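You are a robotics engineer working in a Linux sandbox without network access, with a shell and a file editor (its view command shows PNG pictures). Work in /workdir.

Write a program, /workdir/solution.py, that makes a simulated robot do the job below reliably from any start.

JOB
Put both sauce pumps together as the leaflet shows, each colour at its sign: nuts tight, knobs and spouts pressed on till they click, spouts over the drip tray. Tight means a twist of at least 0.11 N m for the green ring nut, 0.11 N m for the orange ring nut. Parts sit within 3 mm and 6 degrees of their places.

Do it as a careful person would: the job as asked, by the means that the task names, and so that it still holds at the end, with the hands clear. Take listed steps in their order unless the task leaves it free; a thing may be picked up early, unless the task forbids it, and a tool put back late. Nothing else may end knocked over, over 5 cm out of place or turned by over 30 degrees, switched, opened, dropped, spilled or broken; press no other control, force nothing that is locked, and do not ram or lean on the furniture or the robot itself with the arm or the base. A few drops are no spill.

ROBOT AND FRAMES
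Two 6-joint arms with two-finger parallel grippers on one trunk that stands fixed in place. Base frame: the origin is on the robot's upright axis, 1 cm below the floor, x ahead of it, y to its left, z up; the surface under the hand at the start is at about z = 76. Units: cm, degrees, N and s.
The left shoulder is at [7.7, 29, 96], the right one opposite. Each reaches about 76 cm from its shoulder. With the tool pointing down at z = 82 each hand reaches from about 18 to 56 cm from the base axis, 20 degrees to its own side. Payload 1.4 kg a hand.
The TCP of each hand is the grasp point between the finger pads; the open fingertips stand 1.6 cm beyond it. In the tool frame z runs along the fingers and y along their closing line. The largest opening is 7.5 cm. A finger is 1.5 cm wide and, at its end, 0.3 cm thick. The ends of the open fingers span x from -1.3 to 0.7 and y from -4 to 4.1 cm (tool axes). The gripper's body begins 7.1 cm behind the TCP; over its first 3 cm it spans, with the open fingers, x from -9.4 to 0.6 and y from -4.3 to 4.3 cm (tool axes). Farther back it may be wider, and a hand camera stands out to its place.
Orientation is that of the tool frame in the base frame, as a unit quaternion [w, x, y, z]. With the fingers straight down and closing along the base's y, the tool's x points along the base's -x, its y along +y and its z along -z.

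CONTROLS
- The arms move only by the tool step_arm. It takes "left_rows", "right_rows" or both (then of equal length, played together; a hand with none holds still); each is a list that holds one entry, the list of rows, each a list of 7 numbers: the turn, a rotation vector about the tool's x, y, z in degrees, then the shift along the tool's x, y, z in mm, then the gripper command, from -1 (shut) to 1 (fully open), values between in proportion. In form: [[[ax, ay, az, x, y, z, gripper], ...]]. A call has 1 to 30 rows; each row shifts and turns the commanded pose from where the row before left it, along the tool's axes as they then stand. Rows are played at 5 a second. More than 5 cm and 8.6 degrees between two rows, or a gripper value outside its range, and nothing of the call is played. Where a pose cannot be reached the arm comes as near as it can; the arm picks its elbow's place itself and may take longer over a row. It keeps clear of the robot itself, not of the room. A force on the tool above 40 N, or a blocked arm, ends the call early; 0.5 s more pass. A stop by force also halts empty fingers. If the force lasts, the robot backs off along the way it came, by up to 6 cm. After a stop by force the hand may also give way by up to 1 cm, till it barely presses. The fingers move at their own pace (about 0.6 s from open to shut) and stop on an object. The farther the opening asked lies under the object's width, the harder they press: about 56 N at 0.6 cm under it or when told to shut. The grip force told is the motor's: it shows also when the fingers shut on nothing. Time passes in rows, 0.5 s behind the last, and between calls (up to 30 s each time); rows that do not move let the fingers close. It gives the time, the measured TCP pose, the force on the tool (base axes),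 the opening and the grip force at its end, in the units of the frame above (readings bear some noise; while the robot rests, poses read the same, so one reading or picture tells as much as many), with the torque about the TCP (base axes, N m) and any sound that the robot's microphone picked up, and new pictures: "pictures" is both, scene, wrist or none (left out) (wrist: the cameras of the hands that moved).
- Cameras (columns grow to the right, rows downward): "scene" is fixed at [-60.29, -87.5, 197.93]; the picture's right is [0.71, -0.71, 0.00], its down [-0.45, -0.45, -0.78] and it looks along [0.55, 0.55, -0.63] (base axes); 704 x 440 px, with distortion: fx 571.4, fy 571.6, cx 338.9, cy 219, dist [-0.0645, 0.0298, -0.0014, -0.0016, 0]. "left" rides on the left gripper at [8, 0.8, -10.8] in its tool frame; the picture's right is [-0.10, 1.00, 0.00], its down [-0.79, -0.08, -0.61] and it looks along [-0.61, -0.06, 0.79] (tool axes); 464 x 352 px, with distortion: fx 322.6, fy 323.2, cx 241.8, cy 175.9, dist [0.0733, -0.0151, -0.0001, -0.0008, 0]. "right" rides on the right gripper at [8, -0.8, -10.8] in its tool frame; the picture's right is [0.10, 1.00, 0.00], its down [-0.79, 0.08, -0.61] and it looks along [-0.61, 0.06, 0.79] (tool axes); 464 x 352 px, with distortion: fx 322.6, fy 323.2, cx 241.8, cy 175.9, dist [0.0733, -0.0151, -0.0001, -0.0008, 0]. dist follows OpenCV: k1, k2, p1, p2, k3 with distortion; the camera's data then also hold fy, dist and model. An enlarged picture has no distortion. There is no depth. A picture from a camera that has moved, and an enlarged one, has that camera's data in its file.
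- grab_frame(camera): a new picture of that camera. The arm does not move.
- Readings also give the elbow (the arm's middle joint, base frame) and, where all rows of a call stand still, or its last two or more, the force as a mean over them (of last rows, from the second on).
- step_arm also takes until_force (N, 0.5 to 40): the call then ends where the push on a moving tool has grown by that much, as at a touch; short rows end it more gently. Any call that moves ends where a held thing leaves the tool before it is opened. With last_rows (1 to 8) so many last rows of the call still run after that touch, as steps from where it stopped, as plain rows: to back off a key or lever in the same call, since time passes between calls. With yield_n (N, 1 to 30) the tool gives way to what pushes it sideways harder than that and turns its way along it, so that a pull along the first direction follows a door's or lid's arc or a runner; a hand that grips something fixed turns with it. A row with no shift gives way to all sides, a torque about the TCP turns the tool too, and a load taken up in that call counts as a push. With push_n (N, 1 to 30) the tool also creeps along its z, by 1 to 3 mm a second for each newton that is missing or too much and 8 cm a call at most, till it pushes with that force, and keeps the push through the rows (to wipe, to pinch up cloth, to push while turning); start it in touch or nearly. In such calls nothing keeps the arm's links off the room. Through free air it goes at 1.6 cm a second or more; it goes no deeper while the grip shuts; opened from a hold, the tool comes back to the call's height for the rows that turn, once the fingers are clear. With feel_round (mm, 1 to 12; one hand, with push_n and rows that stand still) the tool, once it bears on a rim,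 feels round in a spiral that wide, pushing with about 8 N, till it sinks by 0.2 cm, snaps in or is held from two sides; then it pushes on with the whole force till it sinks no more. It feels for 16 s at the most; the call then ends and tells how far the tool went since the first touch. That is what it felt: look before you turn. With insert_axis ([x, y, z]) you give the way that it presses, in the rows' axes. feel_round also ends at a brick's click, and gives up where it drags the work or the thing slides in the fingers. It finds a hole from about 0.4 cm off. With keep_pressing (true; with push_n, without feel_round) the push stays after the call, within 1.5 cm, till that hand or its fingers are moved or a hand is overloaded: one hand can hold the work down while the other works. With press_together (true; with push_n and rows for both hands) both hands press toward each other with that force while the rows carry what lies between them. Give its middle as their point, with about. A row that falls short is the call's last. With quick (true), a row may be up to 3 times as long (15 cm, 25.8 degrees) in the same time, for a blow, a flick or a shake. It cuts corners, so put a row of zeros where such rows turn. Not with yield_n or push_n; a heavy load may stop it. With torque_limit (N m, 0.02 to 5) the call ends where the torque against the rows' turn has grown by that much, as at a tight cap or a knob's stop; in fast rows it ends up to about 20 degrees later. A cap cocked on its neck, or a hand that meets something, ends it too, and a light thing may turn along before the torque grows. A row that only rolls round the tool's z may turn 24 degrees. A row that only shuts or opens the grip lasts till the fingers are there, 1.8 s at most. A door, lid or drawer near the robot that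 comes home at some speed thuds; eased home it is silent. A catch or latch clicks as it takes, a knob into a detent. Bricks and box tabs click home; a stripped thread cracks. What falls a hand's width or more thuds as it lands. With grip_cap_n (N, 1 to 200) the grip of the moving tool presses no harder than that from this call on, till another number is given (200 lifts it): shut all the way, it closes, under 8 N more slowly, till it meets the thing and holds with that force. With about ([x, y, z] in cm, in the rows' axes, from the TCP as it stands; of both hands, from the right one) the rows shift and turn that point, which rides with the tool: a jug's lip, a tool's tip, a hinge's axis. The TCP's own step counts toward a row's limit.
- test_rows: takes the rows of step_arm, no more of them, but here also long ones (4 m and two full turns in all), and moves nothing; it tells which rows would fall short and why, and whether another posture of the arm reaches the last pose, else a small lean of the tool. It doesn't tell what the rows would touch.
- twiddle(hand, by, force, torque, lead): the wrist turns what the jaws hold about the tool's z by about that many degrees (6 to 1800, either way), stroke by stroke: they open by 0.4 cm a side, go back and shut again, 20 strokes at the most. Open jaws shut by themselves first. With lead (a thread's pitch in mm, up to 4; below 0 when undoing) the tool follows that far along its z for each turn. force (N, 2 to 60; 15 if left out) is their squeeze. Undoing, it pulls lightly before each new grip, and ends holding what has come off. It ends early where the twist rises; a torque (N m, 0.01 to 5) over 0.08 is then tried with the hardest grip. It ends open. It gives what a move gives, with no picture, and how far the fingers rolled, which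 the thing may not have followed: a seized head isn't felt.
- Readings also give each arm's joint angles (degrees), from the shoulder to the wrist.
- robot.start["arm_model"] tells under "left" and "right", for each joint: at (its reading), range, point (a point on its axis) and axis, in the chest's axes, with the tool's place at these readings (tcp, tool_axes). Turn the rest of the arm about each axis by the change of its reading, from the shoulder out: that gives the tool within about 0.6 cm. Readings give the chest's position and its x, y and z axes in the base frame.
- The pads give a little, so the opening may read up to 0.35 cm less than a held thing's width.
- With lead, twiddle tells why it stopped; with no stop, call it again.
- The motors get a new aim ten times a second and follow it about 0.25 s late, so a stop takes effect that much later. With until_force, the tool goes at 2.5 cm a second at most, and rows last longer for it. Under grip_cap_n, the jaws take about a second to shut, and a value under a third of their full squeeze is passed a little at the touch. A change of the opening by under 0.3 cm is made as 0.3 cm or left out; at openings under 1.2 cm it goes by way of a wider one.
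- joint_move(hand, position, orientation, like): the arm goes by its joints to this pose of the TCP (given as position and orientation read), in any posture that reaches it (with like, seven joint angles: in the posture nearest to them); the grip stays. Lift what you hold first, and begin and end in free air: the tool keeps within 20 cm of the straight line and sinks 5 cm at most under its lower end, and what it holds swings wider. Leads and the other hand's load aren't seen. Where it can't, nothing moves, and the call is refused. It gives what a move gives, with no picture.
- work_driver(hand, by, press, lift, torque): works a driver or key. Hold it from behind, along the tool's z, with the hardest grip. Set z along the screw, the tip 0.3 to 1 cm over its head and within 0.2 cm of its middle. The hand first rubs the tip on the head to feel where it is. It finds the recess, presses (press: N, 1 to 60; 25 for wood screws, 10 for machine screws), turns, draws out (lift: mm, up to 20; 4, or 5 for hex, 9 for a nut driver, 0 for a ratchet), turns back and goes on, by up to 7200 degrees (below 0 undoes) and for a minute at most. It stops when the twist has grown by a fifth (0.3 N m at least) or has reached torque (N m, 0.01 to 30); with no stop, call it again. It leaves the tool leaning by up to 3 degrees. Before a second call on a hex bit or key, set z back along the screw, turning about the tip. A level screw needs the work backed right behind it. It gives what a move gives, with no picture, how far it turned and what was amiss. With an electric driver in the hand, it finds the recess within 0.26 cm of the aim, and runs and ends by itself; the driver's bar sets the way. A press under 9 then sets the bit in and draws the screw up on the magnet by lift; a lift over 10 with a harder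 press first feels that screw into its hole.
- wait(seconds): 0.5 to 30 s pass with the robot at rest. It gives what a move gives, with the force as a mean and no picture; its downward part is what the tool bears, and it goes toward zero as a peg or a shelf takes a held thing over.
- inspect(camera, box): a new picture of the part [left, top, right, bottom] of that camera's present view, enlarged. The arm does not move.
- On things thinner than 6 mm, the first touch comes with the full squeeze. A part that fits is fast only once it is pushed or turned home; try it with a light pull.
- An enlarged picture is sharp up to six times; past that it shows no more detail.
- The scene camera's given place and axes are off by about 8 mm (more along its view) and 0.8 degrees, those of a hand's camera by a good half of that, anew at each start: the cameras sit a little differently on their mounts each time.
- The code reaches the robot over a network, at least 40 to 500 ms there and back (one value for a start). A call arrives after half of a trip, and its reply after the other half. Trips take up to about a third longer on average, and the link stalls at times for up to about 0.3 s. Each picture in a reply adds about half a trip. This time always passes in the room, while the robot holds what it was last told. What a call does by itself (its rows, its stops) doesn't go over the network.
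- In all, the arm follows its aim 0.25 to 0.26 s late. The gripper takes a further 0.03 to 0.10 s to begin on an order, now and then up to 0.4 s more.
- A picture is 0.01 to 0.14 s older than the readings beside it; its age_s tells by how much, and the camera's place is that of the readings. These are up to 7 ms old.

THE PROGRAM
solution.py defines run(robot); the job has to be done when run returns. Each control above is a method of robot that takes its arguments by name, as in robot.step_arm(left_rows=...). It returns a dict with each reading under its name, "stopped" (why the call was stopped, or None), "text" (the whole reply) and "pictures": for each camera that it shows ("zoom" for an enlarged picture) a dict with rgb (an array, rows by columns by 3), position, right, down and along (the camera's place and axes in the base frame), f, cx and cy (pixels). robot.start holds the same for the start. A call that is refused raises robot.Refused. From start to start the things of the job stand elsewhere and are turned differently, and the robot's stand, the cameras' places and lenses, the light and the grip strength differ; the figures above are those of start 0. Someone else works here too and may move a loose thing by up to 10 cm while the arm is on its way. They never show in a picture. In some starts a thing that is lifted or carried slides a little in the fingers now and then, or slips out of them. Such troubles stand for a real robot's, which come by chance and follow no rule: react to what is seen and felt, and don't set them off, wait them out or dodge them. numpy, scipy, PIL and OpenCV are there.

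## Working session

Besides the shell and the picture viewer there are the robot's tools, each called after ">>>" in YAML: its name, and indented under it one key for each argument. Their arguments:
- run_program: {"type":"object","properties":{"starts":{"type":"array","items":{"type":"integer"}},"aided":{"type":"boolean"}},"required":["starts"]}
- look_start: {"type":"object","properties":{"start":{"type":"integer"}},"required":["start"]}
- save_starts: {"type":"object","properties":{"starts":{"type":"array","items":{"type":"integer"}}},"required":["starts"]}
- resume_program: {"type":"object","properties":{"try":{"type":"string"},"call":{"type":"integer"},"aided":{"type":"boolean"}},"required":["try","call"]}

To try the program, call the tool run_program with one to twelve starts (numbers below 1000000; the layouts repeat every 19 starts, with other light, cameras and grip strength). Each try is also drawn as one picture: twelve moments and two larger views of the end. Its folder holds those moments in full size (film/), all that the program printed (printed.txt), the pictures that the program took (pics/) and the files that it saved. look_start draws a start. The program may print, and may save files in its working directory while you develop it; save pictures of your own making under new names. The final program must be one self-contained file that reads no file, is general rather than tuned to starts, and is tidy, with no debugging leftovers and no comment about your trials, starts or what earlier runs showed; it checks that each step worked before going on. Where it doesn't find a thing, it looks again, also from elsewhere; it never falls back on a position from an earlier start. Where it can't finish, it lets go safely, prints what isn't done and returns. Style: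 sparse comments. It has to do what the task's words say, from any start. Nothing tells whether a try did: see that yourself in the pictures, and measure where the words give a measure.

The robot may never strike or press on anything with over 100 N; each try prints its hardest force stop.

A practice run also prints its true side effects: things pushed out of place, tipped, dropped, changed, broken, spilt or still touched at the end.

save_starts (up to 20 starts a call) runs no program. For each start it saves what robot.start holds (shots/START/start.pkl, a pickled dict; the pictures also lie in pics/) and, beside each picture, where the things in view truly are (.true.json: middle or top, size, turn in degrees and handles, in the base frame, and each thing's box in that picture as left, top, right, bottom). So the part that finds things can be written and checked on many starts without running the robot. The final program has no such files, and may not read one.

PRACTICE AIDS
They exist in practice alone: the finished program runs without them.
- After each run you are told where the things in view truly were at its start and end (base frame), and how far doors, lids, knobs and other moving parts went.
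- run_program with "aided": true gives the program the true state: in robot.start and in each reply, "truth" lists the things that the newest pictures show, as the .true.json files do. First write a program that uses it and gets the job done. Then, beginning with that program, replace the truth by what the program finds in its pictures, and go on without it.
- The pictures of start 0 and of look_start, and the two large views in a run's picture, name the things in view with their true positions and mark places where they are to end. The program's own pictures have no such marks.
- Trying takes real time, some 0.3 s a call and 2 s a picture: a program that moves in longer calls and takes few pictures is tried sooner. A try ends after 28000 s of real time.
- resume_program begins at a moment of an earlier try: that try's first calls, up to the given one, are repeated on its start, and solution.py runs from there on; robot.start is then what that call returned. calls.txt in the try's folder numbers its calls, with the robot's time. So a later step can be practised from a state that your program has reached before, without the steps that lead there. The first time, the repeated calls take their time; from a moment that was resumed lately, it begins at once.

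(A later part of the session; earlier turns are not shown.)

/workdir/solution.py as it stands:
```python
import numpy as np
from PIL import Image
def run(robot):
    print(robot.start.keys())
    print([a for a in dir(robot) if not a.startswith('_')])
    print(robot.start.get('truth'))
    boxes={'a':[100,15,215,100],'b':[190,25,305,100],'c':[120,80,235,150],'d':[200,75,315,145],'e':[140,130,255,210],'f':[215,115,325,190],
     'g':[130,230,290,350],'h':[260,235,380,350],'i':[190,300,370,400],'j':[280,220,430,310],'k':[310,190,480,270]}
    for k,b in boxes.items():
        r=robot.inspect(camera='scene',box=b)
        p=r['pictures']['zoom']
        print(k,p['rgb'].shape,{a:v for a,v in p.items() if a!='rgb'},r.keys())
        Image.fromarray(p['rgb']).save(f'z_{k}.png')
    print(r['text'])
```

```bash
cd /workdir && ls -R runs | head -60; head -c 3500 runs/002_start1/printed.txt; cat > mont.py <<'E'
import sys
from PIL import Image, ImageDraw
def mont(files,cols,out='/tmp/m.png',scale=1.0,label=True):
    ims=[Image.open(f).convert('RGB') for f in files]
    if scale!=1: ims=[i.resize((int(i.width*scale),int(i.height*scale)),Image.LANCZOS) for i in ims]
    W=max(i.width for i in ims);H=max(i.height for i in ims)
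    rows=(len(ims)+cols-1)//cols
    m=Image.new('RGB',(W*cols,H*rows))
    d=ImageDraw.Draw(m)
    for k,im in enumerate(ims):
        m.paste(im,((k%cols)*W,(k//cols)*H))
        if label: d.text(((k%cols)*W+3,(k//cols)*H+2),files[k].split('/')[-1][:-4],fill=(255,255,0))
    m.save(out)
if __name__=='__main__':
    mont(sys.argv[3:],int(sys.argv[1]),scale=float(sys.argv[2]))
E
python3 mont.py 2 1 runs/002_start1/z_[a-f].png
```

```text
runs:
002_start1

runs/002_start1:
calls.txt
film
film.png
pics
printed.txt
solution.py
z_a.png
z_b.png
z_c.png
z_d.png
z_e.png
z_f.png
z_g.png
z_h.png
z_i.png
z_j.png
z_k.png

runs/002_start1/film:
00_0s.png
01_0s.png
02_0s.png
03_0s.png
04_0s.png
05_0s.png
06_3s.png
07_3s.png
08_3s.png
09_3s.png
10_3s.png
11_3s.png

runs/002_start1/pics:
000_left.json
000_left.png
000_right.json
000_right.png
000_scene.json
000_scene.png
001_zoom.json
001_zoom.png
002_zoom.json
002_zoom.png
003_zoom.json
003_zoom.png
004_zoom.json
004_zoom.png
005_zoom.json
005_zoom.png
006_zoom.json
006_zoom.png
007_zoom.json
007_zoom.png
008_zoom.json
008_zoom.png
009_zoom.json
dict_keys(['stopped', 'text', 'time_s', 'left_position', 'left_orientation', 'left_wrist_force', 'left_wrist_torque', 'left_gripper_width', 'left_finger_force', 'left_joint angles', 'left_elbow', 'right_position', 'right_orientation', 'right_wrist_force', 'right_wrist_torque', 'right_gripper_width', 'right_finger_force', 'right_joint angles', 'right_elbow', 'chest position', 'chest axes', 'truth', 'pictures', 'arm_model'])
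['Refused', 'start']
[{'name': 'sauce station', 'centre': [45.5, 3.3, 77.1], 'size': [18.4, 20.2, 4.6], 'yaw': -94.0, 'tilt': 0, 'foot_top_z': [74.8, 79.4]}, {'name': 'sauce jar', 'centre': [55.2, 20.5, 79.5], 'size': [5.6, 12.0, 8.5], 'yaw': -92.0, 'tilt': 0, 'foot_top_z': [75.3, 83.8]}, {'name': 'green jar lid', 'centre': [55.6, 31.0, 76.7], 'size': [5.8, 12.2, 2.8], 'yaw': -92.0, 'tilt': 0, 'foot_top_z': [75.3, 78.1]}, {'name': 'green pump barrel', 'centre': [43.1, 19.0, 80.1], 'size': [4.0, 4.0, 9.7], 'yaw': -92.0, 'tilt': 0, 'foot_top_z': [75.3, 85.0]}, {'name': 'valve ball', 'centre': [32.3, 3.0, 75.6], 'size': [1.6, 1.6, 1.6], 'yaw': -157.0, 'tilt': 0, 'foot_top_z': [74.8, 76.4]}, {'name': 'pump spring', 'centre': [34.3, 24.4, 77.3], 'size': [2.2, 2.2, 4.0], 'yaw': -92.0, 'tilt': 0, 'foot_top_z': [75.3, 79.3]}, {'name': 'green piston', 'centre': [43.4, 25.8, 79.5], 'size': [2.2, 2.2, 8.5], 'yaw': -92.0, 'tilt': 0, 'foot_top_z': [75.3, 83.8]}, {'name': 'portion collar', 'centre': [34.6, 29.9, 76.1], 'size': [2.2, 2.2, 1.6], 'yaw': -92.0, 'tilt': 0, 'foot_top_z': [75.3, 76.9]}, {'name': 'sauce jar', 'centre': [53.8, -14.9, 79.5], 'size': [5.6, 12.0, 8.5], 'yaw': -94.0, 'tilt': 0, 'foot_top_z': [75.3, 83.8]}, {'name': 'orange jar lid', 'centre': [53.2, -25.4, 76.7], 'size': [5.8, 12.2, 2.8], 'yaw': -94.0, 'tilt': 0, 'foot_top_z': [75.3, 78.1]}, {'name': 'orange pump barrel', 'centre': [42.0, -12.2, 80.1], 'size': [4.0, 4.0, 9.7], 'yaw': -94.0, 'tilt': 0, 'foot_top_z': [75.3, 85.0]}, {'name': 'valve ball', 'centre': [36.6, -10.7, 76.1], 'size': [1.6, 1.6, 1.6], 'yaw': -99.0, 'tilt': 0, 'foot_top_z': [75.3, 76.9]}, {'name': 'pump spring', 'centre': [32.7, -16.6, 77.3], 'size': [2.2, 2.2, 4.0], 'yaw': -94.0, 'tilt': 0, 'foot_top_z': [75.3, 79.3]}, {'name': 'orange piston',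 'centre': [41.6, -19.0, 79.5], 'size': [2.2, 2.2, 8.5], 'yaw': -94.0, 'tilt': 0, 'foot_top_z': [75.3, 83.8]}, {'name': 'portion collar', 'centre': [32.3, -22.1, 76.1], 'size': [2.2, 2.2, 1.6], 'yaw': -94.0, 'tilt': 0, 'foot_top_z': [75.3, 76.9]}, {'name': 'green ring nut', 'centre': [34.8, 35.9, 76.1], 'size': [4.0, 4.0, 1.7], 'yaw': -92.0, 'tilt': 0, 'foot_top_z': [75.3, 77.0]}]
a (442, 704, 3) {'position': array([  4.68,  84.14, 110.44]), 'right': array([-0.8877, -0.4603,  0.    ]), 'down': array([-0.1185,  0.2285, -0.9663]), 'along': array([ 0.4448, -0.8578, -0.2574]), 'f': 2840.5, 'cx': 1278.5, 'cy': 1045.3, 'age_s': 0.052} dict_keys(['stopped', 'text', '5.05 times; it has an f, cx and cy of its own', 'truth', 'pictures'])
b (442, 704, 3) {'position': array([  4.68,  84.14, 110.44]), 'right': array([-0.8877, -0.4603,  0.    ]), 'down': array([-0.1185,  0.2285, -0.9663]), 'along': array([ 0.4448, -0.8578, -0.2574]), 'f': 3246.6, 'cx': 883.5, 'cy': 1130.2, 'age_s': 0.102} dict_keys(['stopped', 'text', '5.78 times; it has an f, cx and cy of its own', 'truth', 'pictures'])
c (442, 704, 3) {'position': array([  4.68,  84.14, 110.44]), 'right': array([-0.8877, -0.4603,  0.    ]), 'down': array([-0.1185,  0.2285, -0.9663]), 'along': array([ 0.4448, -0
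```

View /tmp/m.png

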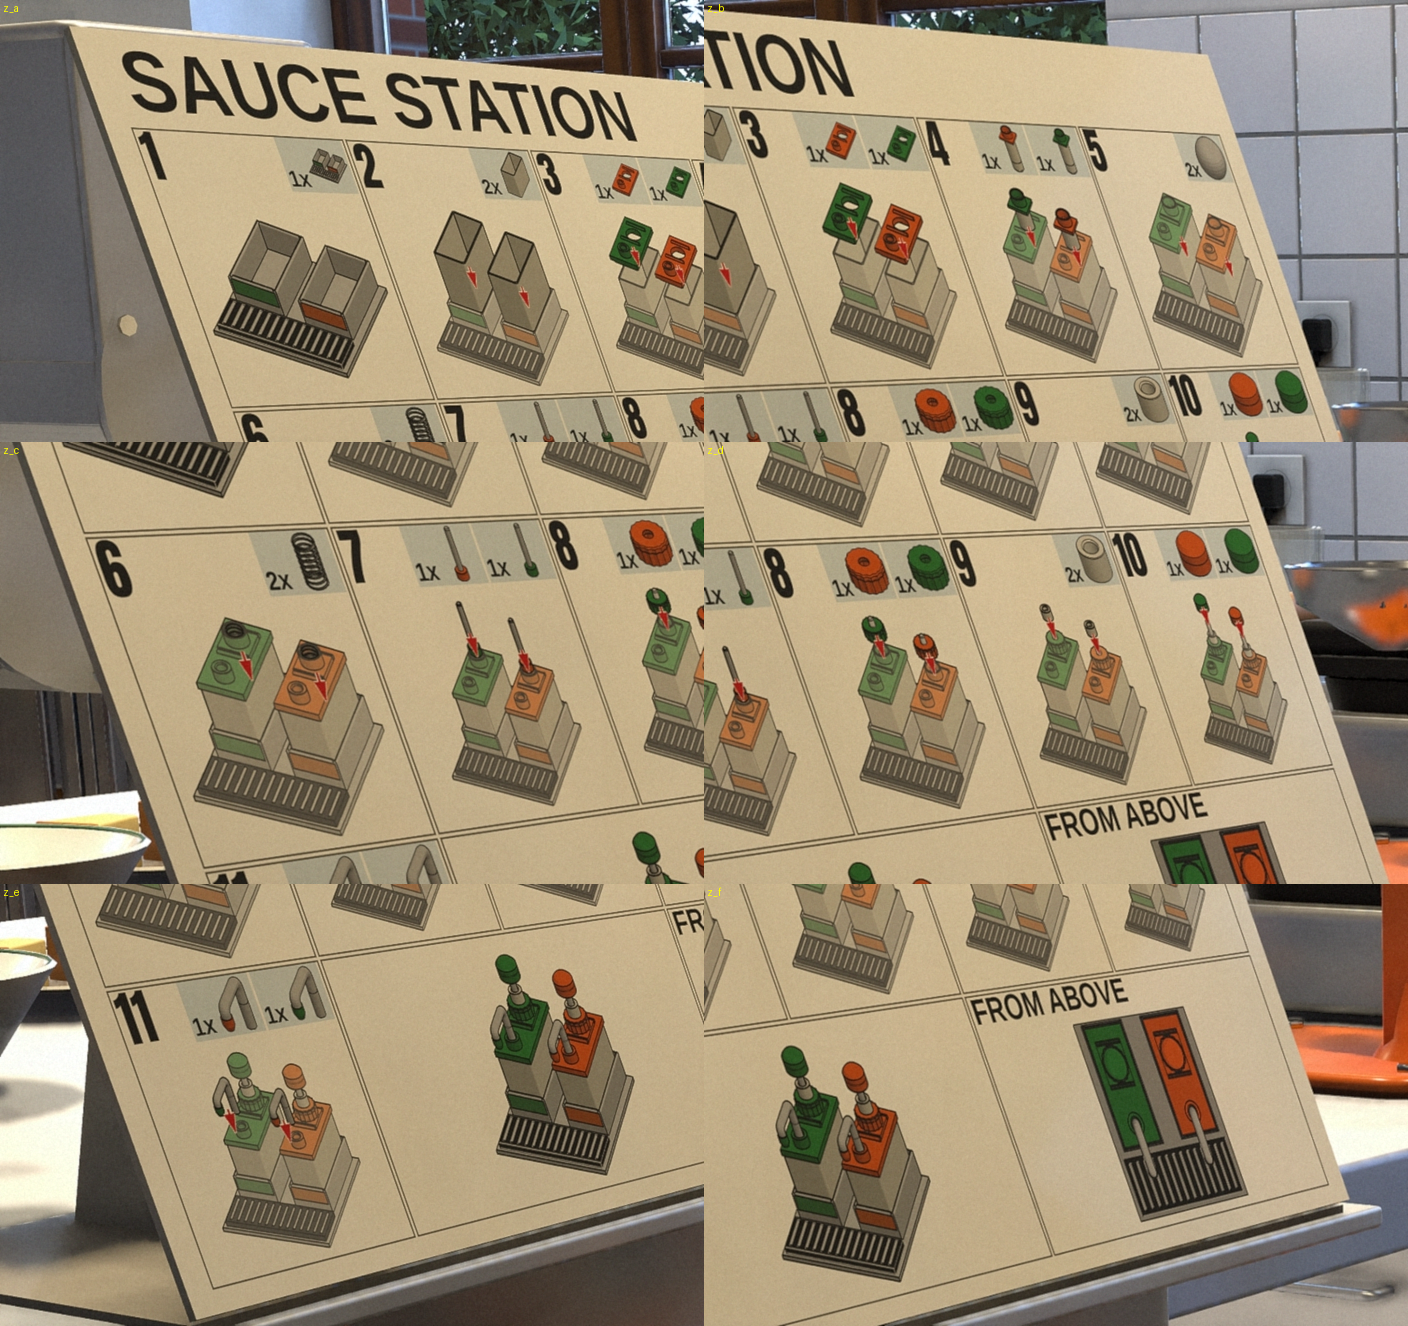

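```bash
cd /workdir && python3 mont.py 2 1 runs/002_start1/z_[g-k].png; cat runs/002_start1/calls.txt | head -3
```

```text
1 0.2 s inspect
2 0.4 s inspect
3 0.7 s inspect
```

View /tmp/m.png

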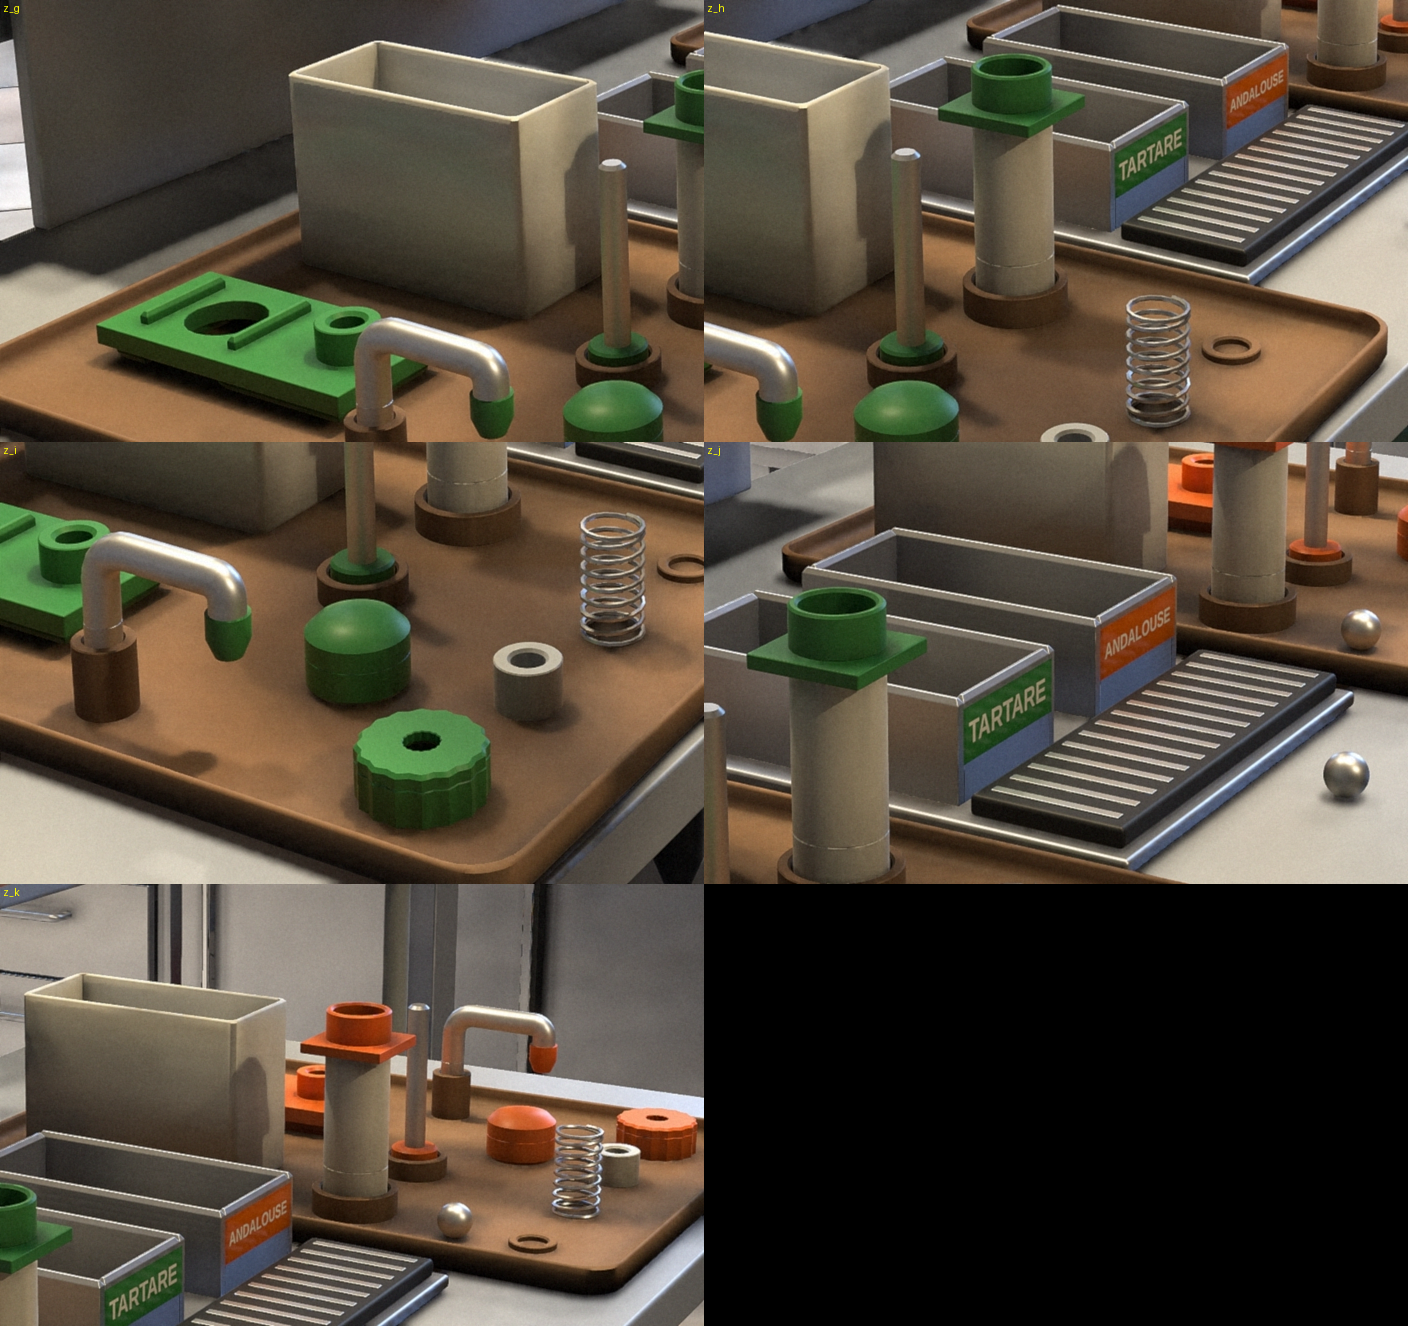

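View /workdir/runs/002_start1/film.png

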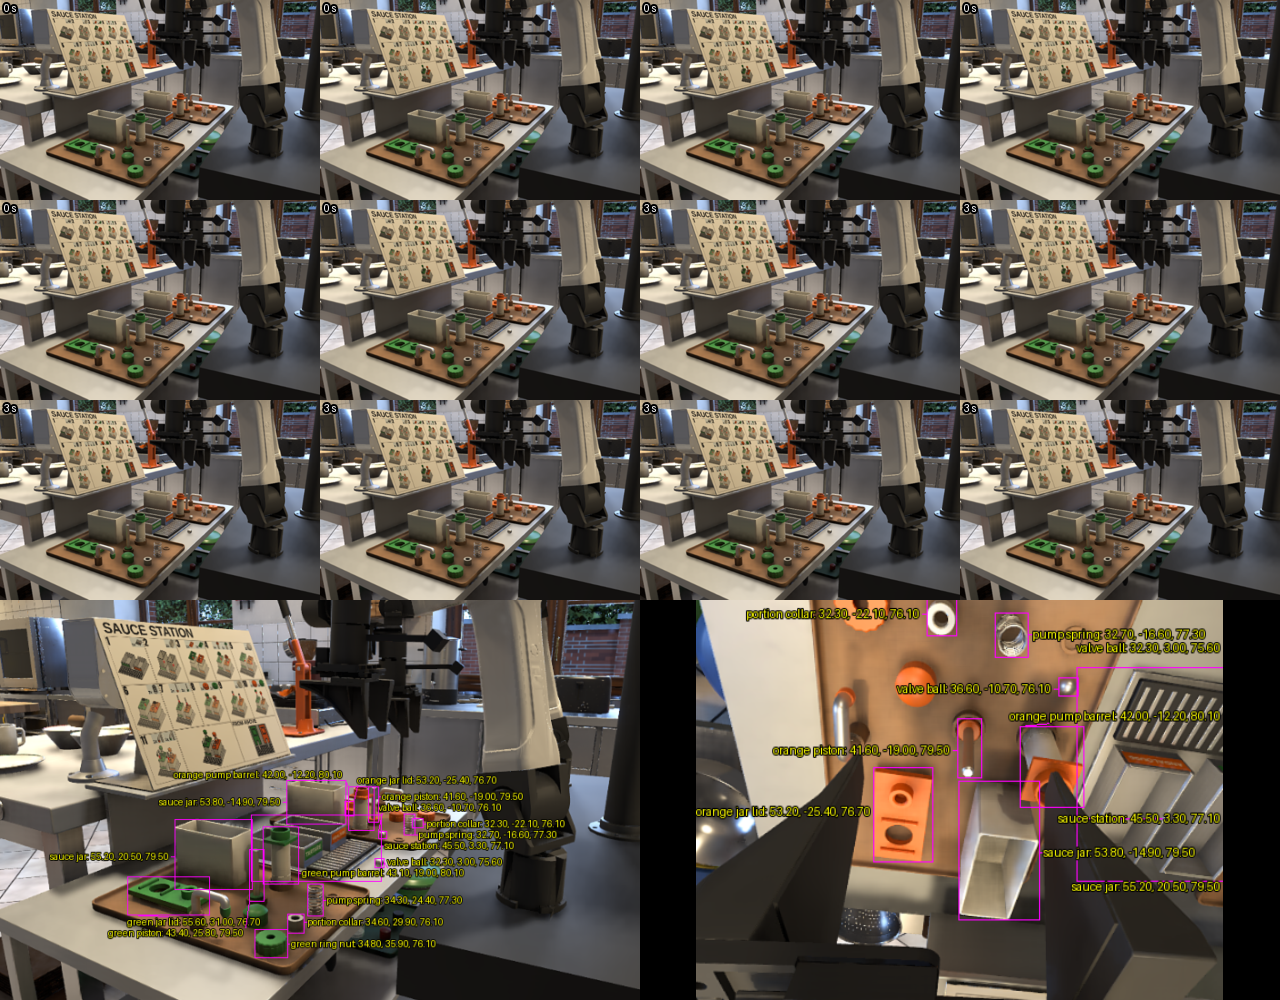

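```bash
cd /workdir && mkdir -p dev && cat > dev/base0.py <<'E'
import numpy as np, pickle, time, os
from PIL import Image
from scipy.spatial.transform import Rotation as Rot
np.set_printoptions(precision=2,suppress=True,linewidth=200)
DOWN=np.diag([-1.,1,-1])
def quatR(q): return Rot.from_quat([q[1],q[2],q[3],q[0]]).as_matrix()
def rv(v): return Rot.from_rotvec(v,degrees=True).as_matrix()
def logR(R): return Rot.from_matrix(R).as_rotvec(degrees=True)
def ori(yaw=0,pitch=0,roll=0): return rv([0,0,yaw])@rv([0,pitch,0])@rv([roll,0,0])@DOWN
class Bot:
    def __init__(s,robot):
        s.r=robot; s.last=robot.start; s.log=[]; s.shots=[]
        s.cmd={h:s.pose(h) for h in('left','right')}; s.g={h:1. for h in s.cmd}
    def pose(s,h): return np.array(s.last[h+'_position']),quatR(s.last[h+'_orientation'])
    def call(s,name,**k):
        r=getattr(s.r,name)(**k)
        if 'left_position' in r or 'right_position' in r: s.last={**s.last,**r}
        s.log.append((name,k,{a:b for a,b in r.items() if a!='pictures'}))
        return r
    def rows(s,h,p,R,step=3.,ang=7.,g=None,hold=0):
        p0,R0=s.cmd[h]
        if R is None: R=R0
        if g is not None: s.g[h]=g
        p=np.array(p,float)
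        w=logR(R0.T@R); n=int(max(1,np.ceil(np.linalg.norm(p-p0)/step),np.ceil(np.linalg.norm(w)/ang)))
        out=[];Rc=R0
        for i in range(n):
            out.append([*map(float,w/n),*map(float,Rc.T@(p-p0)/n*10),s.g[h]]); Rc=Rc@rv(w/n)
        s.cmd[h]=(p,R)
        return out+[[0,0,0,0,0,0,s.g[h]]]*hold
    def move(s,h,p,R=None,step=3.,ang=7.,g=None,hold=0,**k):
        rows=s.rows(h,p,R,step,ang,g,hold)
        for i in range(0,len(rows),30):
            r=s.call('step_arm',**{h+'_rows':[rows[i:i+30]]},**k)
            if r['stopped']: print('STOP',r['stopped']); break
        return r
    def show(s,h,tag=''):
        p,R=s.pose(h); print(tag,'t',s.last['time_s'],'cmd',s.cmd[h][0],'err',p-s.cmd[h][0],logR(R@s.cmd[h][1].T),'F',s.last[h+'_wrist_force'],s.last[h+'_wrist_torque'],'q',s.last[h+'_joint angles'],'w',s.last[h+'_gripper_width'])
    def shot(s,cam,tag,box=None):
        r=s.call('grab_frame',camera=cam) if box is None else s.call('inspect',camera=cam,box=box)
        p=r['pictures'][cam if box is None else 'zoom']
        Image.fromarray(p['rgb']).save(f's_{tag}.png')
        s.shots.append(dict(tag=tag,cam=cam,pic={a:b for a,b in p.items() if a!='rgb'},state={a:b for a,b in s.last.items() if a not in('pictures','text')},truth=r.get('truth'),cmd=dict(s.cmd)))
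        return p
    def save(s): pickle.dump(dict(log=s.log,shots=s.shots,start={a:b for a,b in s.r.start.items() if a!='pictures'}),open('log.pkl','wb'))
E
cat dev/base0.py - > solution.py <<'E'
def run(robot):
    print(os.getcwd())
    b=Bot(robot); h='left'
    b.shot('scene','grip0',[330,40,530,160])
    t=time.time()
    r=b.move(h,[36,25,100],ori()); print(r['text']); b.show(h)
    for i in range(3):
        b.move(h,[36,25,100]); b.show(h,'still')
    for ax in range(3):
      p=np.array([36,25,100.])
      for sg in (1,-1):
        for i in range(8):
            p[ax]+=0.1*sg
            b.move(h,p); b.show(h,f'ax{ax}')
    print('real',time.time()-t)
    b.shot('scene','grip1',[250,20,480,170])
    b.shot('left','open')
    b.shot('left','openz',[0,0,464,352])
    b.shot('left','openz2',[130,90,360,260])
    b.move(h,[36,25,100],g=0,hold=3); b.show(h)
    b.shot('left','half')
    b.move(h,[36,25,100],g=-1,hold=3); b.show(h)
    b.shot('left','shut')
    b.move(h,[36,25,100],ori(60),g=1); b.show(h)
    b.shot('scene','grip2',[250,20,480,170])
    b.move(h,[36,25,100],ori(-60),g=1); b.show(h)
    b.shot('scene','grip3',[250,20,480,170])
    b.move(h,[36,25,100],ori(-60),g=-1,hold=3); b.show(h)
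    b.shot('scene','grip4',[250,20,480,170])
    b.move(h,[36,25,100],ori(28),g=-1,hold=3); b.show(h)
    b.shot('scene','grip5',[250,20,480,170])
    r=b.call('test_rows',left_rows=[[[0,0,0,-300,0,0,1],[0,0,0,-100,0,0,1]]]); print(r)
    print('real',time.time()-t)
    b.save()
E
```

```text
(no output)
```

>>> run_program:
  starts: [1]
  aided: true

```text
start 1: the program ran to its end; ended at 60 s after 70 calls; force stops 0; side effects: none; picture: runs/003_start1/film.png
truly, at the start (base frame, cm): sauce station middle [45.5, 3.3, 77.1], turned -94.0 degrees; sauce jar middle [55.2, 20.5, 79.5], turned -92.0 degrees; green jar lid middle [55.6, 31.0, 76.7], turned -92.0 degrees; green pump barrel middle [43.1, 19.0, 80.1], turned -92.0 degrees; valve ball middle [32.3, 3.0, 75.6], turned -157.0 degrees; pump spring middle [34.3, 24.4, 77.3], turned -92.0 degrees; green piston middle [43.4, 25.8, 79.5], turned -92.0 degrees; portion collar middle [34.6, 29.9, 76.1], turned -92.0 degrees; sauce jar middle [53.8, -14.9, 79.5], turned -94.0 degrees; orange jar lid middle [53.2, -25.4, 76.7], turned -94.0 degrees; orange pump barrel middle [42.0, -12.2, 80.1], turned -94.0 degrees; valve ball middle [36.6, -10.7, 76.1], turned -99.0 degrees; pump spring middle [32.7, -16.6, 77.3], turned -94.0 degrees; orange piston middle [41.6, -19.0, 79.5], turned -94.0 degrees; portion collar middle [32.3, -22.1, 76.1], turned -94.0 degrees; green ring nut middle [34.8, 35.9, 76.1], turned -92.0 degrees
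truly, at the end (base frame, cm): sauce station middle [45.5, 3.3, 77.1], turned -94.0 degrees; sauce jar middle [55.2, 20.5, 79.5], turned -92.0 degrees; green jar lid middle [55.6, 31.0, 76.7], turned -92.0 degrees; green pump barrel middle [43.1, 19.0, 80.1], turned -92.0 degrees; valve ball middle [32.3, 3.0, 75.6], turned -157.0 degrees; pump spring middle [34.3, 24.4, 77.3], turned -92.0 degrees; green piston middle [43.4, 25.8, 79.5], turned -92.0 degrees; portion collar middle [34.6, 29.9, 76.1], turned -92.0 degrees; sauce jar middle [53.8, -14.9, 79.5], turned -94.0 degrees; orange jar lid middle [53.2, -25.4, 76.7], turned -94.0 degrees; orange pump barrel middle [42.0, -12.2, 80.1], turned -94.0 degrees; valve ball middle [36.6, -10.7, 76.1], turned -99.0 degrees; pump spring middle [32.7, -16.6, 77.3], turned -94.0 degrees; orange piston middle [41.6, -19.0, 79.5], turned -94.0 degrees; portion collar middle [32.3, -22.1, 76.1], turned -94.0 degrees; green ring nut middle [34.8, 35.9, 76.1], turned -92.0 degrees
is at the shoulder); short by 23.0 cm and 0.0 degrees; no clear posture reaches the last pose from here)', 'left hand would fall short': 'row 1, 2 (row 1: joint 4 at its end (1 is at the shoulder); short by 23.0 cm and 0.0 degrees; no clear posture reaches the last pose from here)', 'truth': [{'name': 'sauce station', 'centre': [45.5, 3.3, 77.1], 'size': [18.4, 20.2, 4.6], 'yaw': -94.0, 'tilt': 0, 'foot_top_z': [74.8, 79.4]}, {'name': 'sauce jar', 'centre': [55.2, 20.5, 79.5], 'size': [5.6, 12.0, 8.5], 'yaw': -92.0, 'tilt': 0, 'foot_top_z': [75.3, 83.8]}, {'name': 'green jar lid', 'centre': [55.6, 31.0, 76.7], 'size': [5.8, 12.2, 2.8], 'yaw': -92.0, 'tilt': 0, 'foot_top_z': [75.3, 78.1]}, {'name': 'green pump barrel', 'centre': [43.1, 19.0, 80.1],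 'size': [4.0, 4.0, 9.7], 'yaw': -92.0, 'tilt': 0, 'foot_top_z': [75.3, 85.0]}, {'name': 'valve ball', 'centre': [32.3, 3.0, 75.6], 'size': [1.6, 1.6, 1.6], 'yaw': -157.0, 'tilt': 0, 'foot_top_z': [74.8, 76.4]}, {'name': 'pump spring', 'centre': [34.3, 24.4, 77.3], 'size': [2.2, 2.2, 4.0], 'yaw': -92.0, 'tilt': 0, 'foot_top_z': [75.3, 79.3]}, {'name': 'green piston', 'centre': [43.4, 25.8, 79.5], 'size': [2.2, 2.2, 8.5], 'yaw': -92.0, 'tilt': 0, 'foot_top_z': [75.3, 83.8]}, {'name': 'portion collar', 'centre': [34.6, 29.9, 76.1], 'size': [2.2, 2.2, 1.6], 'yaw': -92.0, 'tilt': 0, 'foot_top_z': [75.3, 76.9]}, {'name': 'sauce jar', 'centre': [53.8, -14.9, 79.5], 'size': [5.6, 12.0, 8.5], 'yaw': -94.0, 'tilt': 0, 'foot_top_z': [75.3, 83.8]}, {'name': 'orange jar lid', 'centre': [53.2, -25.4, 76.7], 'size': [5.8, 12.2, 2.8], 'yaw': -94.0, 'tilt': 0, 'foot_top_z': [75.3, 78.1]}, {'name': 'orange pump barrel', 'centre': [42.0, -12.2, 80.1], 'size': [4.0, 4.0, 9.7], 'yaw': -94.0, 'tilt': 0, 'foot_top_z': [75.3, 85.0]}, {'name': 'valve ball', 'centre': [36.6, -10.7, 76.1], 'size': [1.6, 1.6, 1.6], 'yaw': -99.0, 'tilt': 0, 'foot_top_z': [75.3, 76.9]}, {'name': 'pump spring', 'centre': [32.7, -16.6, 77.3], 'size': [2.2, 2.2, 4.0], 'yaw': -94.0, 'tilt': 0, 'foot_top_z': [75.3, 79.3]}, {'name': 'orange piston', 'centre': [41.6, -19.0, 79.5], 'size': [2.2, 2.2, 8.5], 'yaw': -94.0, 'tilt': 0, 'foot_top_z': [75.3, 83.8]}, {'name': 'portion collar', 'centre': [32.3, -22.1, 76.1], 'size': [2.2, 2.2, 1.6], 'yaw': -94.0, 'tilt': 0, 'foot_top_z': [75.3, 76.9]}, {'name': 'green ring nut', 'centre': [34.8, 35.9, 76.1], 'size': [4.0, 4.0, 1.7], 'yaw': -92.0, 'tilt': 0, 'foot_top_z': [75.3, 77.0]}], 'pictures': {}}
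real 40.36839509010315
```

```bash
cd /workdir && cut -c1-190 runs/003_start1/printed.txt | head -84; python3 mont.py 2 1 runs/003_start1/s_grip*.png; cp /tmp/m.png /tmp/m2.png;  python3 mont.py 3 1 runs/003_start1/s_{open,openz,openz2,half,shut}.png
```

```text
/workdir/runs/003_start1
time_s: 1.9
left_position: [35.26, 24.93, 100.21]
left_orientation: [-0.007, 0.0, 1.0, 0.0]
left_wrist_force: [-3.0, -1.0, -1.1]
left_wrist_torque: [0.01, 0.02, 0.01]
left_gripper_width: 7.5
left_finger_force: 0.2
left_joint angles: [8.5, 16.0, 0.0, 81.3, 83.4, 89.8, 8.6]
left_elbow: [15.16, 28.58, 121.4]
right_position: [34.16, -19.85, 97.16]
right_orientation: [0.003, 0.001, 1.0, 0.008]
right_wrist_force: [-0.1, 0.7, -0.2]
right_wrist_torque: [0.0, -0.01, -0.02]
right_gripper_width: 7.5
right_finger_force: 0.0
right_joint angles: [16.9, 14.5, 0.0, 90.0, 74.8, 89.3, 17.0]
right_elbow: [14.21, -27.5, 121.6]
left joints allow a turn about the tool's z of: [130.0, -110.0]
chest position: [-0.01, -0.0, 96.01]
chest axes: [[1.0, 0.0, 0.0], [0.0, 1.0, 0.0], [0.0, 0.0, 1.0]]
 t 1.9 cmd [ 36.  25. 100.] err [-0.74 -0.07  0.21] [0.  0.8 0. ] F [-3.0, -1.0, -1.1] [0.01, 0.02, 0.01] q [8.5, 16.0, 0.0, 81.3, 83.4, 89.8, 8.6] w 7.5
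still t 2.7 cmd [ 36.  25. 100.] err [-0.74 -0.07  0.21] [0.   0.69 0.11] F [-1.6, -0.1, -1.0] [0.0, 0.01, 0.02] q [8.5, 16.0, 0.0, 81.3, 83.3, 89.9, 8.6] w 7.5
still t 3.5 cmd [ 36.  25. 100.] err [-0.74 -0.07  0.21] [0.   0.69 0.11] F [-1.2, 0.6, -0.7] [0.0, 0.03, 0.0] q [8.5, 16.0, 0.0, 81.3, 83.3, 89.9, 8.6] w 7.5
still t 4.3 cmd [ 36.  25. 100.] err [-0.74 -0.07  0.21] [0.   0.69 0.11] F [-1.4, 0.2, -1.1] [0.01, 0.04, 0.02] q [8.5, 16.0, 0.0, 81.3, 83.3, 89.9, 8.6] w 7.5
ax0 t 5.0 cmd [ 36.1  25.  100. ] err [-0.62 -0.15  0.19] [0.   0.57 0.  ] F [0.4, 0.1, -0.7] [-0.03, 0.01, 0.05] q [8.6, 16.4, 0.0, 80.9, 83.3, 89.9, 8.6] w 7.5
ax0 t 5.8 cmd [ 36.2  25.  100. ] err [-0.57 -0.11  0.17] [-0.11  0.46  0.  ] F [-1.2, 1.0, 0.0] [-0.03, 0.04, 0.0] q [8.5, 16.6, 0.0, 80.7, 83.2, 89.9, 8.5] w 7.5
ax0 t 6.7 cmd [ 36.3  25.  100. ] err [-0.62 -0.11  0.16] [-0.11  0.46  0.  ] F [-1.7, -0.2, -2.1] [0.0, -0.02, 0.02] q [8.5, 16.7, 0.0, 80.5, 83.2, 89.9, 8.5] w 7.5
ax0 t 7.5 cmd [ 36.4  25.  100. ] err [-0.44 -0.13  0.18] [-0.11  0.34  0.  ] F [-1.8, 0.0, -0.7] [0.0, 0.0, -0.02] q [8.4, 17.2, 0.0, 79.8, 83.3, 89.9, 8.4] w 7.5
ax0 t 8.2 cmd [ 36.5  25.  100. ] err [-0.47 -0.13  0.13] [-0.11  0.46  0.  ] F [-2.4, 0.2, -1.7] [0.01, 0.01, 0.0] q [8.4, 17.4, 0.0, 79.7, 83.3, 89.9, 8.4] w 7.5
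ax0 t 9.0 cmd [ 36.6  25.  100. ] err [-0.34 -0.15  0.15] [-0.11  0.23  0.  ] F [-2.0, -0.8, -0.1] [0.02, 0.02, 0.02] q [8.4, 17.8, 0.0, 79.1, 83.3, 89.9, 8.4] w 7.5
ax0 t 9.8 cmd [ 36.7  25.  100. ] err [-0.44 -0.15  0.15] [-0.11  0.23  0.  ] F [-1.2, -0.5, -1.6] [-0.03, 0.0, 0.03] q [8.4, 17.8, 0.0, 79.1, 83.3, 89.9, 8.4] w 7.5
ax0 t 10.6 cmd [ 36.8  25.  100. ] err [-0.34 -0.2   0.07] [-0.11  0.23  0.  ] F [-1.7, -0.4, -0.8] [0.03, 0.02, -0.01] q [8.4, 18.3, 0.0, 78.6, 83.3, 89.9, 8.4] w 7.5
ax0 t 11.3 cmd [ 36.7  25.  100. ] err [-0.25 -0.2   0.07] [-0.11  0.23  0.  ] F [-1.0, 0.1, -0.4] [-0.01, 0.01, 0.01] q [8.4, 18.2, 0.0, 78.6, 83.3, 89.9, 8.4] w 7.5
ax0 t 12.1 cmd [ 36.6  25.  100. ] err [-0.15 -0.17  0.07] [-0.11  0.11  0.  ] F [0.6, -0.2, 0.2] [0.0, 0.03, 0.04] q [8.4, 18.2, 0.0, 78.7, 83.2, 89.9, 8.4] w 7.5
ax0 t 12.9 cmd [ 36.5  25.  100. ] err [-0.05 -0.17  0.07] [-0.11  0.11  0.  ] F [-0.3, 0.0, 1.2] [0.02, 0.01, 0.01] q [8.4, 18.2, 0.0, 78.7, 83.2, 89.9, 8.4] w 7.5
ax0 t 13.7 cmd [ 36.4  25.  100. ] err [-0.09 -0.14 -0.05] [-0.11  0.46  0.  ] F [0.5, -0.9, 0.7] [0.01, 0.0, -0.03] q [8.4, 18.2, 0.0, 79.1, 83.2, 89.9, 8.3] w 7.5
ax0 t 14.4 cmd [ 36.3  25.  100. ] err [ 0.01 -0.13 -0.05] [-0.11  0.46  0.  ] F [0.6, -0.7, 1.2] [-0.01, 0.02, 0.01] q [8.4, 18.2, 0.0, 79.1, 83.2, 89.9, 8.3] w 7.5
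ax0 t 15.2 cmd [ 36.2  25.  100. ] err [-0.09 -0.1  -0.26] [0.   1.03 0.  ] F [1.0, 0.1, 1.1] [0.0, 0.03, 0.03] q [8.4, 18.1, 0.0, 79.7, 83.1, 89.9, 8.3] w 7.5
ax0 t 16.0 cmd [ 36.1  25.  100. ] err [-0.03 -0.11 -0.27] [0.   1.03 0.  ] F [2.1, -0.4, 0.4] [0.0, 0.07, 0.03] q [8.4, 18.1, 0.0, 79.8, 83.1, 89.9, 8.3] w 7.5
ax0 t 16.8 cmd [ 36.  25. 100.] err [-0.03 -0.19 -0.33] [ 0.    1.15 -0.23] F [2.2, 0.7, 0.6] [0.02, 0.02, -0.06] q [8.6, 17.9, 0.0, 80.2, 83.0, 89.9, 8.4] w 7.5
ax1 t 17.5 cmd [ 36.   25.1 100. ] err [-0.06 -0.18 -0.29] [0.   1.15 0.  ] F [1.3, -1.2, 1.4] [-0.03, 0.04, 0.02] q [8.3, 17.7, 0.0, 80.4, 83.0, 89.9, 8.3] w 7.5
ax1 t 18.3 cmd [ 36.   25.2 100. ] err [-0.07 -0.28 -0.29] [0.   1.15 0.  ] F [1.8, -0.8, 0.7] [-0.03, 0.02, 0.03] q [8.4, 17.7, 0.0, 80.4, 83.0, 89.9, 8.3] w 7.5
ax1 t 19.1 cmd [ 36.   25.3 100. ] err [-0.1  -0.31 -0.33] [0.   1.15 0.  ] F [2.1, -0.8, 1.4] [0.03, 0.01, 0.01] q [8.2, 17.6, 0.0, 80.5, 82.9, 89.9, 8.2] w 7.5
ax1 t 19.8 cmd [ 36.   25.4 100. ] err [-0.11 -0.21 -0.31] [0.   1.15 0.  ] F [1.3, -1.3, 0.2] [-0.01, 0.03, 0.0] q [7.9, 17.6, 0.0, 80.5, 82.9, 89.9, 8.0] w 7.5
ax1 t 20.6 cmd [ 36.   25.5 100. ] err [-0.07 -0.22 -0.27] [0.   1.03 0.  ] F [2.0, -0.4, 0.8] [-0.01, 0.05, 0.02] q [7.8, 17.5, 0.0, 80.5, 82.9, 89.9, 7.8] w 7.5
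ax1 t 21.4 cmd [ 36.   25.6 100. ] err [-0.08 -0.26 -0.29] [0.   1.15 0.  ] F [1.2, -0.9, 0.6] [-0.01, 0.03, 0.04] q [7.7, 17.6, 0.0, 80.6, 82.9, 89.9, 7.7] w 7.5
ax1 t 22.2 cmd [ 36.   25.7 100. ] err [-0.06 -0.25 -0.3 ] [0.   1.15 0.  ] F [2.3, -1.5, 0.8] [0.01, 0.01, 0.01] q [7.5, 17.6, 0.0, 80.6, 82.9, 89.9, 7.5] w 7.5
ax1 t 22.9 cmd [ 36.   25.8 100. ] err [-0.08 -0.27 -0.31] [0.   1.15 0.  ] F [1.3, -2.2, -0.1] [0.0, 0.03, 0.02] q [7.4, 17.6, 0.0, 80.6, 82.9, 89.9, 7.3] w 7.5
ax1 t 23.7 cmd [ 36.   25.7 100. ] err [-0.08 -0.18 -0.31] [0.   1.15 0.  ] F [1.4, -0.1, 0.2] [0.02, 0.02, 0.07] q [7.4, 17.6, 0.0, 80.5, 82.9, 89.9, 7.3] w 7.5
ax1 t 24.5 cmd [ 36.   25.6 100. ] err [-0.09 -0.11 -0.28] [ 0.    1.03 -0.11] F [0.9, -0.2, -0.1] [0.01, 0.05, -0.01] q [7.4, 17.5, 0.0, 80.6, 82.9, 89.9, 7.4] w 7.5
ax1 t 25.2 cmd [ 36.   25.5 100. ] err [-0.07 -0.04 -0.25] [ 0.    1.03 -0.11] F [1.4, -0.6, 1.2] [0.02, 0.0, 0.01] q [7.5, 17.5, 0.0, 80.6, 82.9, 89.9, 7.4] w 7.5
ax1 t 26.0 cmd [ 36.   25.4 100. ] err [-0.06  0.03 -0.26] [ 0.    1.03 -0.23] F [0.7, 0.7, 0.4] [0.0, 0.01, -0.03] q [7.6, 17.5, 0.0, 80.6, 82.9, 89.9, 7.4] w 7.5
ax1 t 26.8 cmd [ 36.   25.3 100. ] err [-0.09  0.06 -0.29] [ 0.    1.03 -0.34] F [-0.1, 0.8, 0.0] [0.05, -0.02, -0.03] q [7.7, 17.5, 0.0, 80.6, 82.9, 89.9, 7.4] w 7.5
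ax1 t 27.6 cmd [ 36.   25.2 100. ] err [-0.08  0.15 -0.29] [ 0.    1.03 -0.23] F [0.4, -1.0, 0.4] [0.01, 0.02, -0.02] q [7.7, 17.5, 0.0, 80.6, 82.9, 89.9, 7.4] w 7.5
ax1 t 28.4 cmd [ 36.   25.1 100. ] err [-0.09  0.19 -0.26] [ 0.    1.03 -0.11] F [0.9, 1.2, 0.4] [-0.03, 0.03, -0.01] q [7.8, 17.5, 0.0, 80.6, 82.9, 89.9, 7.7] w 7.5
ax1 t 29.2 cmd [ 36.  25. 100.] err [-0.12  0.22 -0.25] [ 0.    1.03 -0.11] F [1.0, 0.6, -0.1] [0.01, 0.03, 0.0] q [7.9, 17.5, 0.0, 80.6, 82.9, 89.9, 7.8] w 7.5
ax2 t 30.0 cmd [ 36.   25.  100.1] err [-0.11  0.22 -0.35] [ 0.    1.03 -0.11] F [0.2, -0.6, 0.1] [-0.01, 0.04, 0.03] q [7.9, 17.5, 0.0, 80.6, 82.9, 89.9, 7.8] w 7.5
ax2 t 30.8 cmd [ 36.   25.  100.2] err [-0.14  0.19 -0.44] [ 0.    1.03 -0.11] F [0.6, -0.3, -0.4] [0.01, 0.01, 0.02] q [7.9, 17.5, 0.0, 80.6, 83.0, 89.9, 7.9] w 7.5
ax2 t 31.5 cmd [ 36.   25.  100.3] err [-0.13  0.17 -0.55] [ 0.    1.03 -0.11] F [-1.3, 0.6, -1.2] [-0.04, 0.03, -0.01] q [8.0, 17.5, 0.0, 80.5, 83.0, 89.9, 7.9] w 7.5
ax2 t 32.3 cmd [ 36.   25.  100.4] err [ 0.    0.13 -0.52] [ 0.    0.69 -0.11] F [0.2, 0.5, 0.0] [-0.07, -0.02, 0.01] q [8.0, 17.5, 0.0, 80.1, 83.0, 89.9, 7.9] w 7.5
ax2 t 33.1 cmd [ 36.   25.  100.5] err [-0.03  0.13 -0.61] [ 0.    0.69 -0.11] F [-0.8, 0.2, -0.9] [-0.04, -0.01, -0.01] q [8.0, 17.5, 0.0, 80.1, 83.1, 89.9, 7.9] w 7.5
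ax2 t 33.9 cmd [ 36.   25.  100.6] err [-0.02  0.13 -0.71] [ 0.    0.69 -0.11] F [0.5, 0.0, 0.0] [-0.02, -0.02, 0.01] q [8.0, 17.5, 0.0, 80.1, 83.1, 89.9, 7.9] w 7.5
ax2 t 34.6 cmd [ 36.   25.  100.7] err [ 0.05  0.08 -0.54] [-0.11  0.46 -0.11] F [-0.8, 0.4, -1.6] [-0.01, -0.06, -0.01] q [8.1, 17.5, 0.0, 79.5, 83.4, 89.9, 8.0] w 7.5
ax2 t 35.4 cmd [ 36.   25.  100.8] err [ 0.17  0.07 -0.49] [-0.11  0.11 -0.11] F [-0.6, 1.1, -2.1] [0.01, -0.01, 0.0] q [8.1, 17.5, 0.0, 79.1, 83.5, 89.9, 8.0] w 7.5
ax2 t 36.2 cmd [ 36.   25.  100.7] err [ 0.19  0.08 -0.4 ] [-0.11  0.11 -0.11] F [-0.7, 0.5, -1.2] [-0.01, -0.07, 0.01] q [8.1, 17.5, 0.0, 79.1, 83.5, 89.9, 8.0] w 7.5
ax2 t 36.9 cmd [ 36.   25.  100.6] err [ 0.2   0.07 -0.3 ] [-0.11  0.   -0.11] F [1.1, -1.4, 0.2] [0.01, -0.02, -0.01] q [8.1, 17.5, 0.0, 79.1, 83.4, 89.9, 8.0] w 7.5
ax2 t 37.7 cmd [ 36.   25.  100.5] err [ 0.2   0.07 -0.2 ] [-0.11  0.11 -0.11] F [0.8, 0.7, 0.5] [0.02, -0.03, -0.01] q [8.1, 17.5, 0.0, 79.1, 83.4, 89.9, 8.0] w 7.5
ax2 t 38.5 cmd [ 36.   25.  100.4] err [ 0.21  0.07 -0.11] [-0.11  0.   -0.11] F [0.8, -0.2, 0.8] [0.01, 0.07, -0.02] q [8.1, 17.5, 0.0, 79.1, 83.4, 89.9, 8.0] w 7.5
ax2 t 39.3 cmd [ 36.   25.  100.3] err [ 0.1   0.09 -0.1 ] [-0.11  0.34 -0.11] F [1.7, 0.2, 1.0] [0.0, 0.01, -0.01] q [8.0, 17.5, 0.0, 79.4, 83.4, 89.9, 8.0] w 7.5
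ax2 t 40.0 cmd [ 36.   25.  100.2] err [0.1  0.07 0.  ] [-0.11  0.34 -0.11] F [0.3, 0.3, 0.6] [0.01, 0.01, 0.01] q [8.1, 17.5, 0.0, 79.4, 83.4, 89.9, 8.0] w 7.5
ax2 t 40.8 cmd [ 36.   25.  100.1] err [0.05 0.09 0.  ] [-0.11  0.46 -0.11] F [0.7, 0.1, 1.0] [0.03, 0.05, -0.04] q [8.1, 17.5, 0.0, 79.6, 83.3, 89.9, 8.0] w 7.5
ax2 t 41.6 cmd [ 36.  25. 100.] err [-0.08  0.09 -0.1 ] [ 0.    0.8  -0.11] F [1.7, 0.0, 1.4] [0.01, 0.05, -0.04] q [8.1, 17.5, 0.0, 80.2, 83.2, 89.9, 8.0] w 7.5
real 24.565304279327393
 t 44.2 cmd [ 36.  25. 100.] err [-0.14  0.11 -0.21] [ 0.    0.92 -0.11] F [1.9, -0.7, 0.6] [-0.04, 0.03, 0.01] q [8.1, 17.4, 0.0, 80.6, 82.9, 89.9, 8.0] w 3.8
 t 46.0 cmd [ 36.  25. 100.] err [-0.14  0.11 -0.2 ] [ 0.    0.92 -0.11] F [1.0, 0.4, 0.2] [0.02, 0.04, 0.0] q [8.1, 17.4, 0.0, 80.6, 82.9, 89.9, 8.0] w 0.0
 t 48.6 cmd [ 36.  25. 100.] err [-0.12 -0.13 -0.21] [-0.15  0.71 -0.51] F [-0.9, -0.2, -0.7] [0.0, 0.0, -0.03] q [2.3, 11.6, 0.0, 87.9, 81.3, 89.9, 61.8] w 7.45
 t 53.3 cmd [ 36.  25. 100.] err [-0.02  0.09 -0.27] [0.1  0.87 0.67] F [1.8, 0.1, 2.4] [0.03, 0.02, 0.01] q [15.1, 14.5, 0.0, 84.4, 82.0, 89.8, -44.4] w 7.45
 t 55.3 cmd [ 36.  25. 100.] err [-0.03  0.09 -0.27] [0.1  0.87 0.67] F [1.7, 0.4, 0.5] [-0.01, 0.07, 0.0] q [15.0, 14.5, 0.0, 84.4, 82.0, 89.8, -44.3] w 0.0
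 t 59.4 cmd [ 36.  25. 100.] err [ 0.24 -0.19 -0.28] [ 0.    0.47 -1.04] F [1.2, -1.2, 1.0] [0.01, -0.01, 0.01] q [5.3, 16.2, 0.0, 82.1, 82.1, 90.0, 32.4] w 0.0
{'stopped': None, 'text': 'left hand would fall short: row 1, 2 (row 1: joint 4 at its end (1 is at the shoulder); short by 23.0 cm and 0.0 degrees; no clear posture reaches the last pose fr
real 40.36839509010315
```

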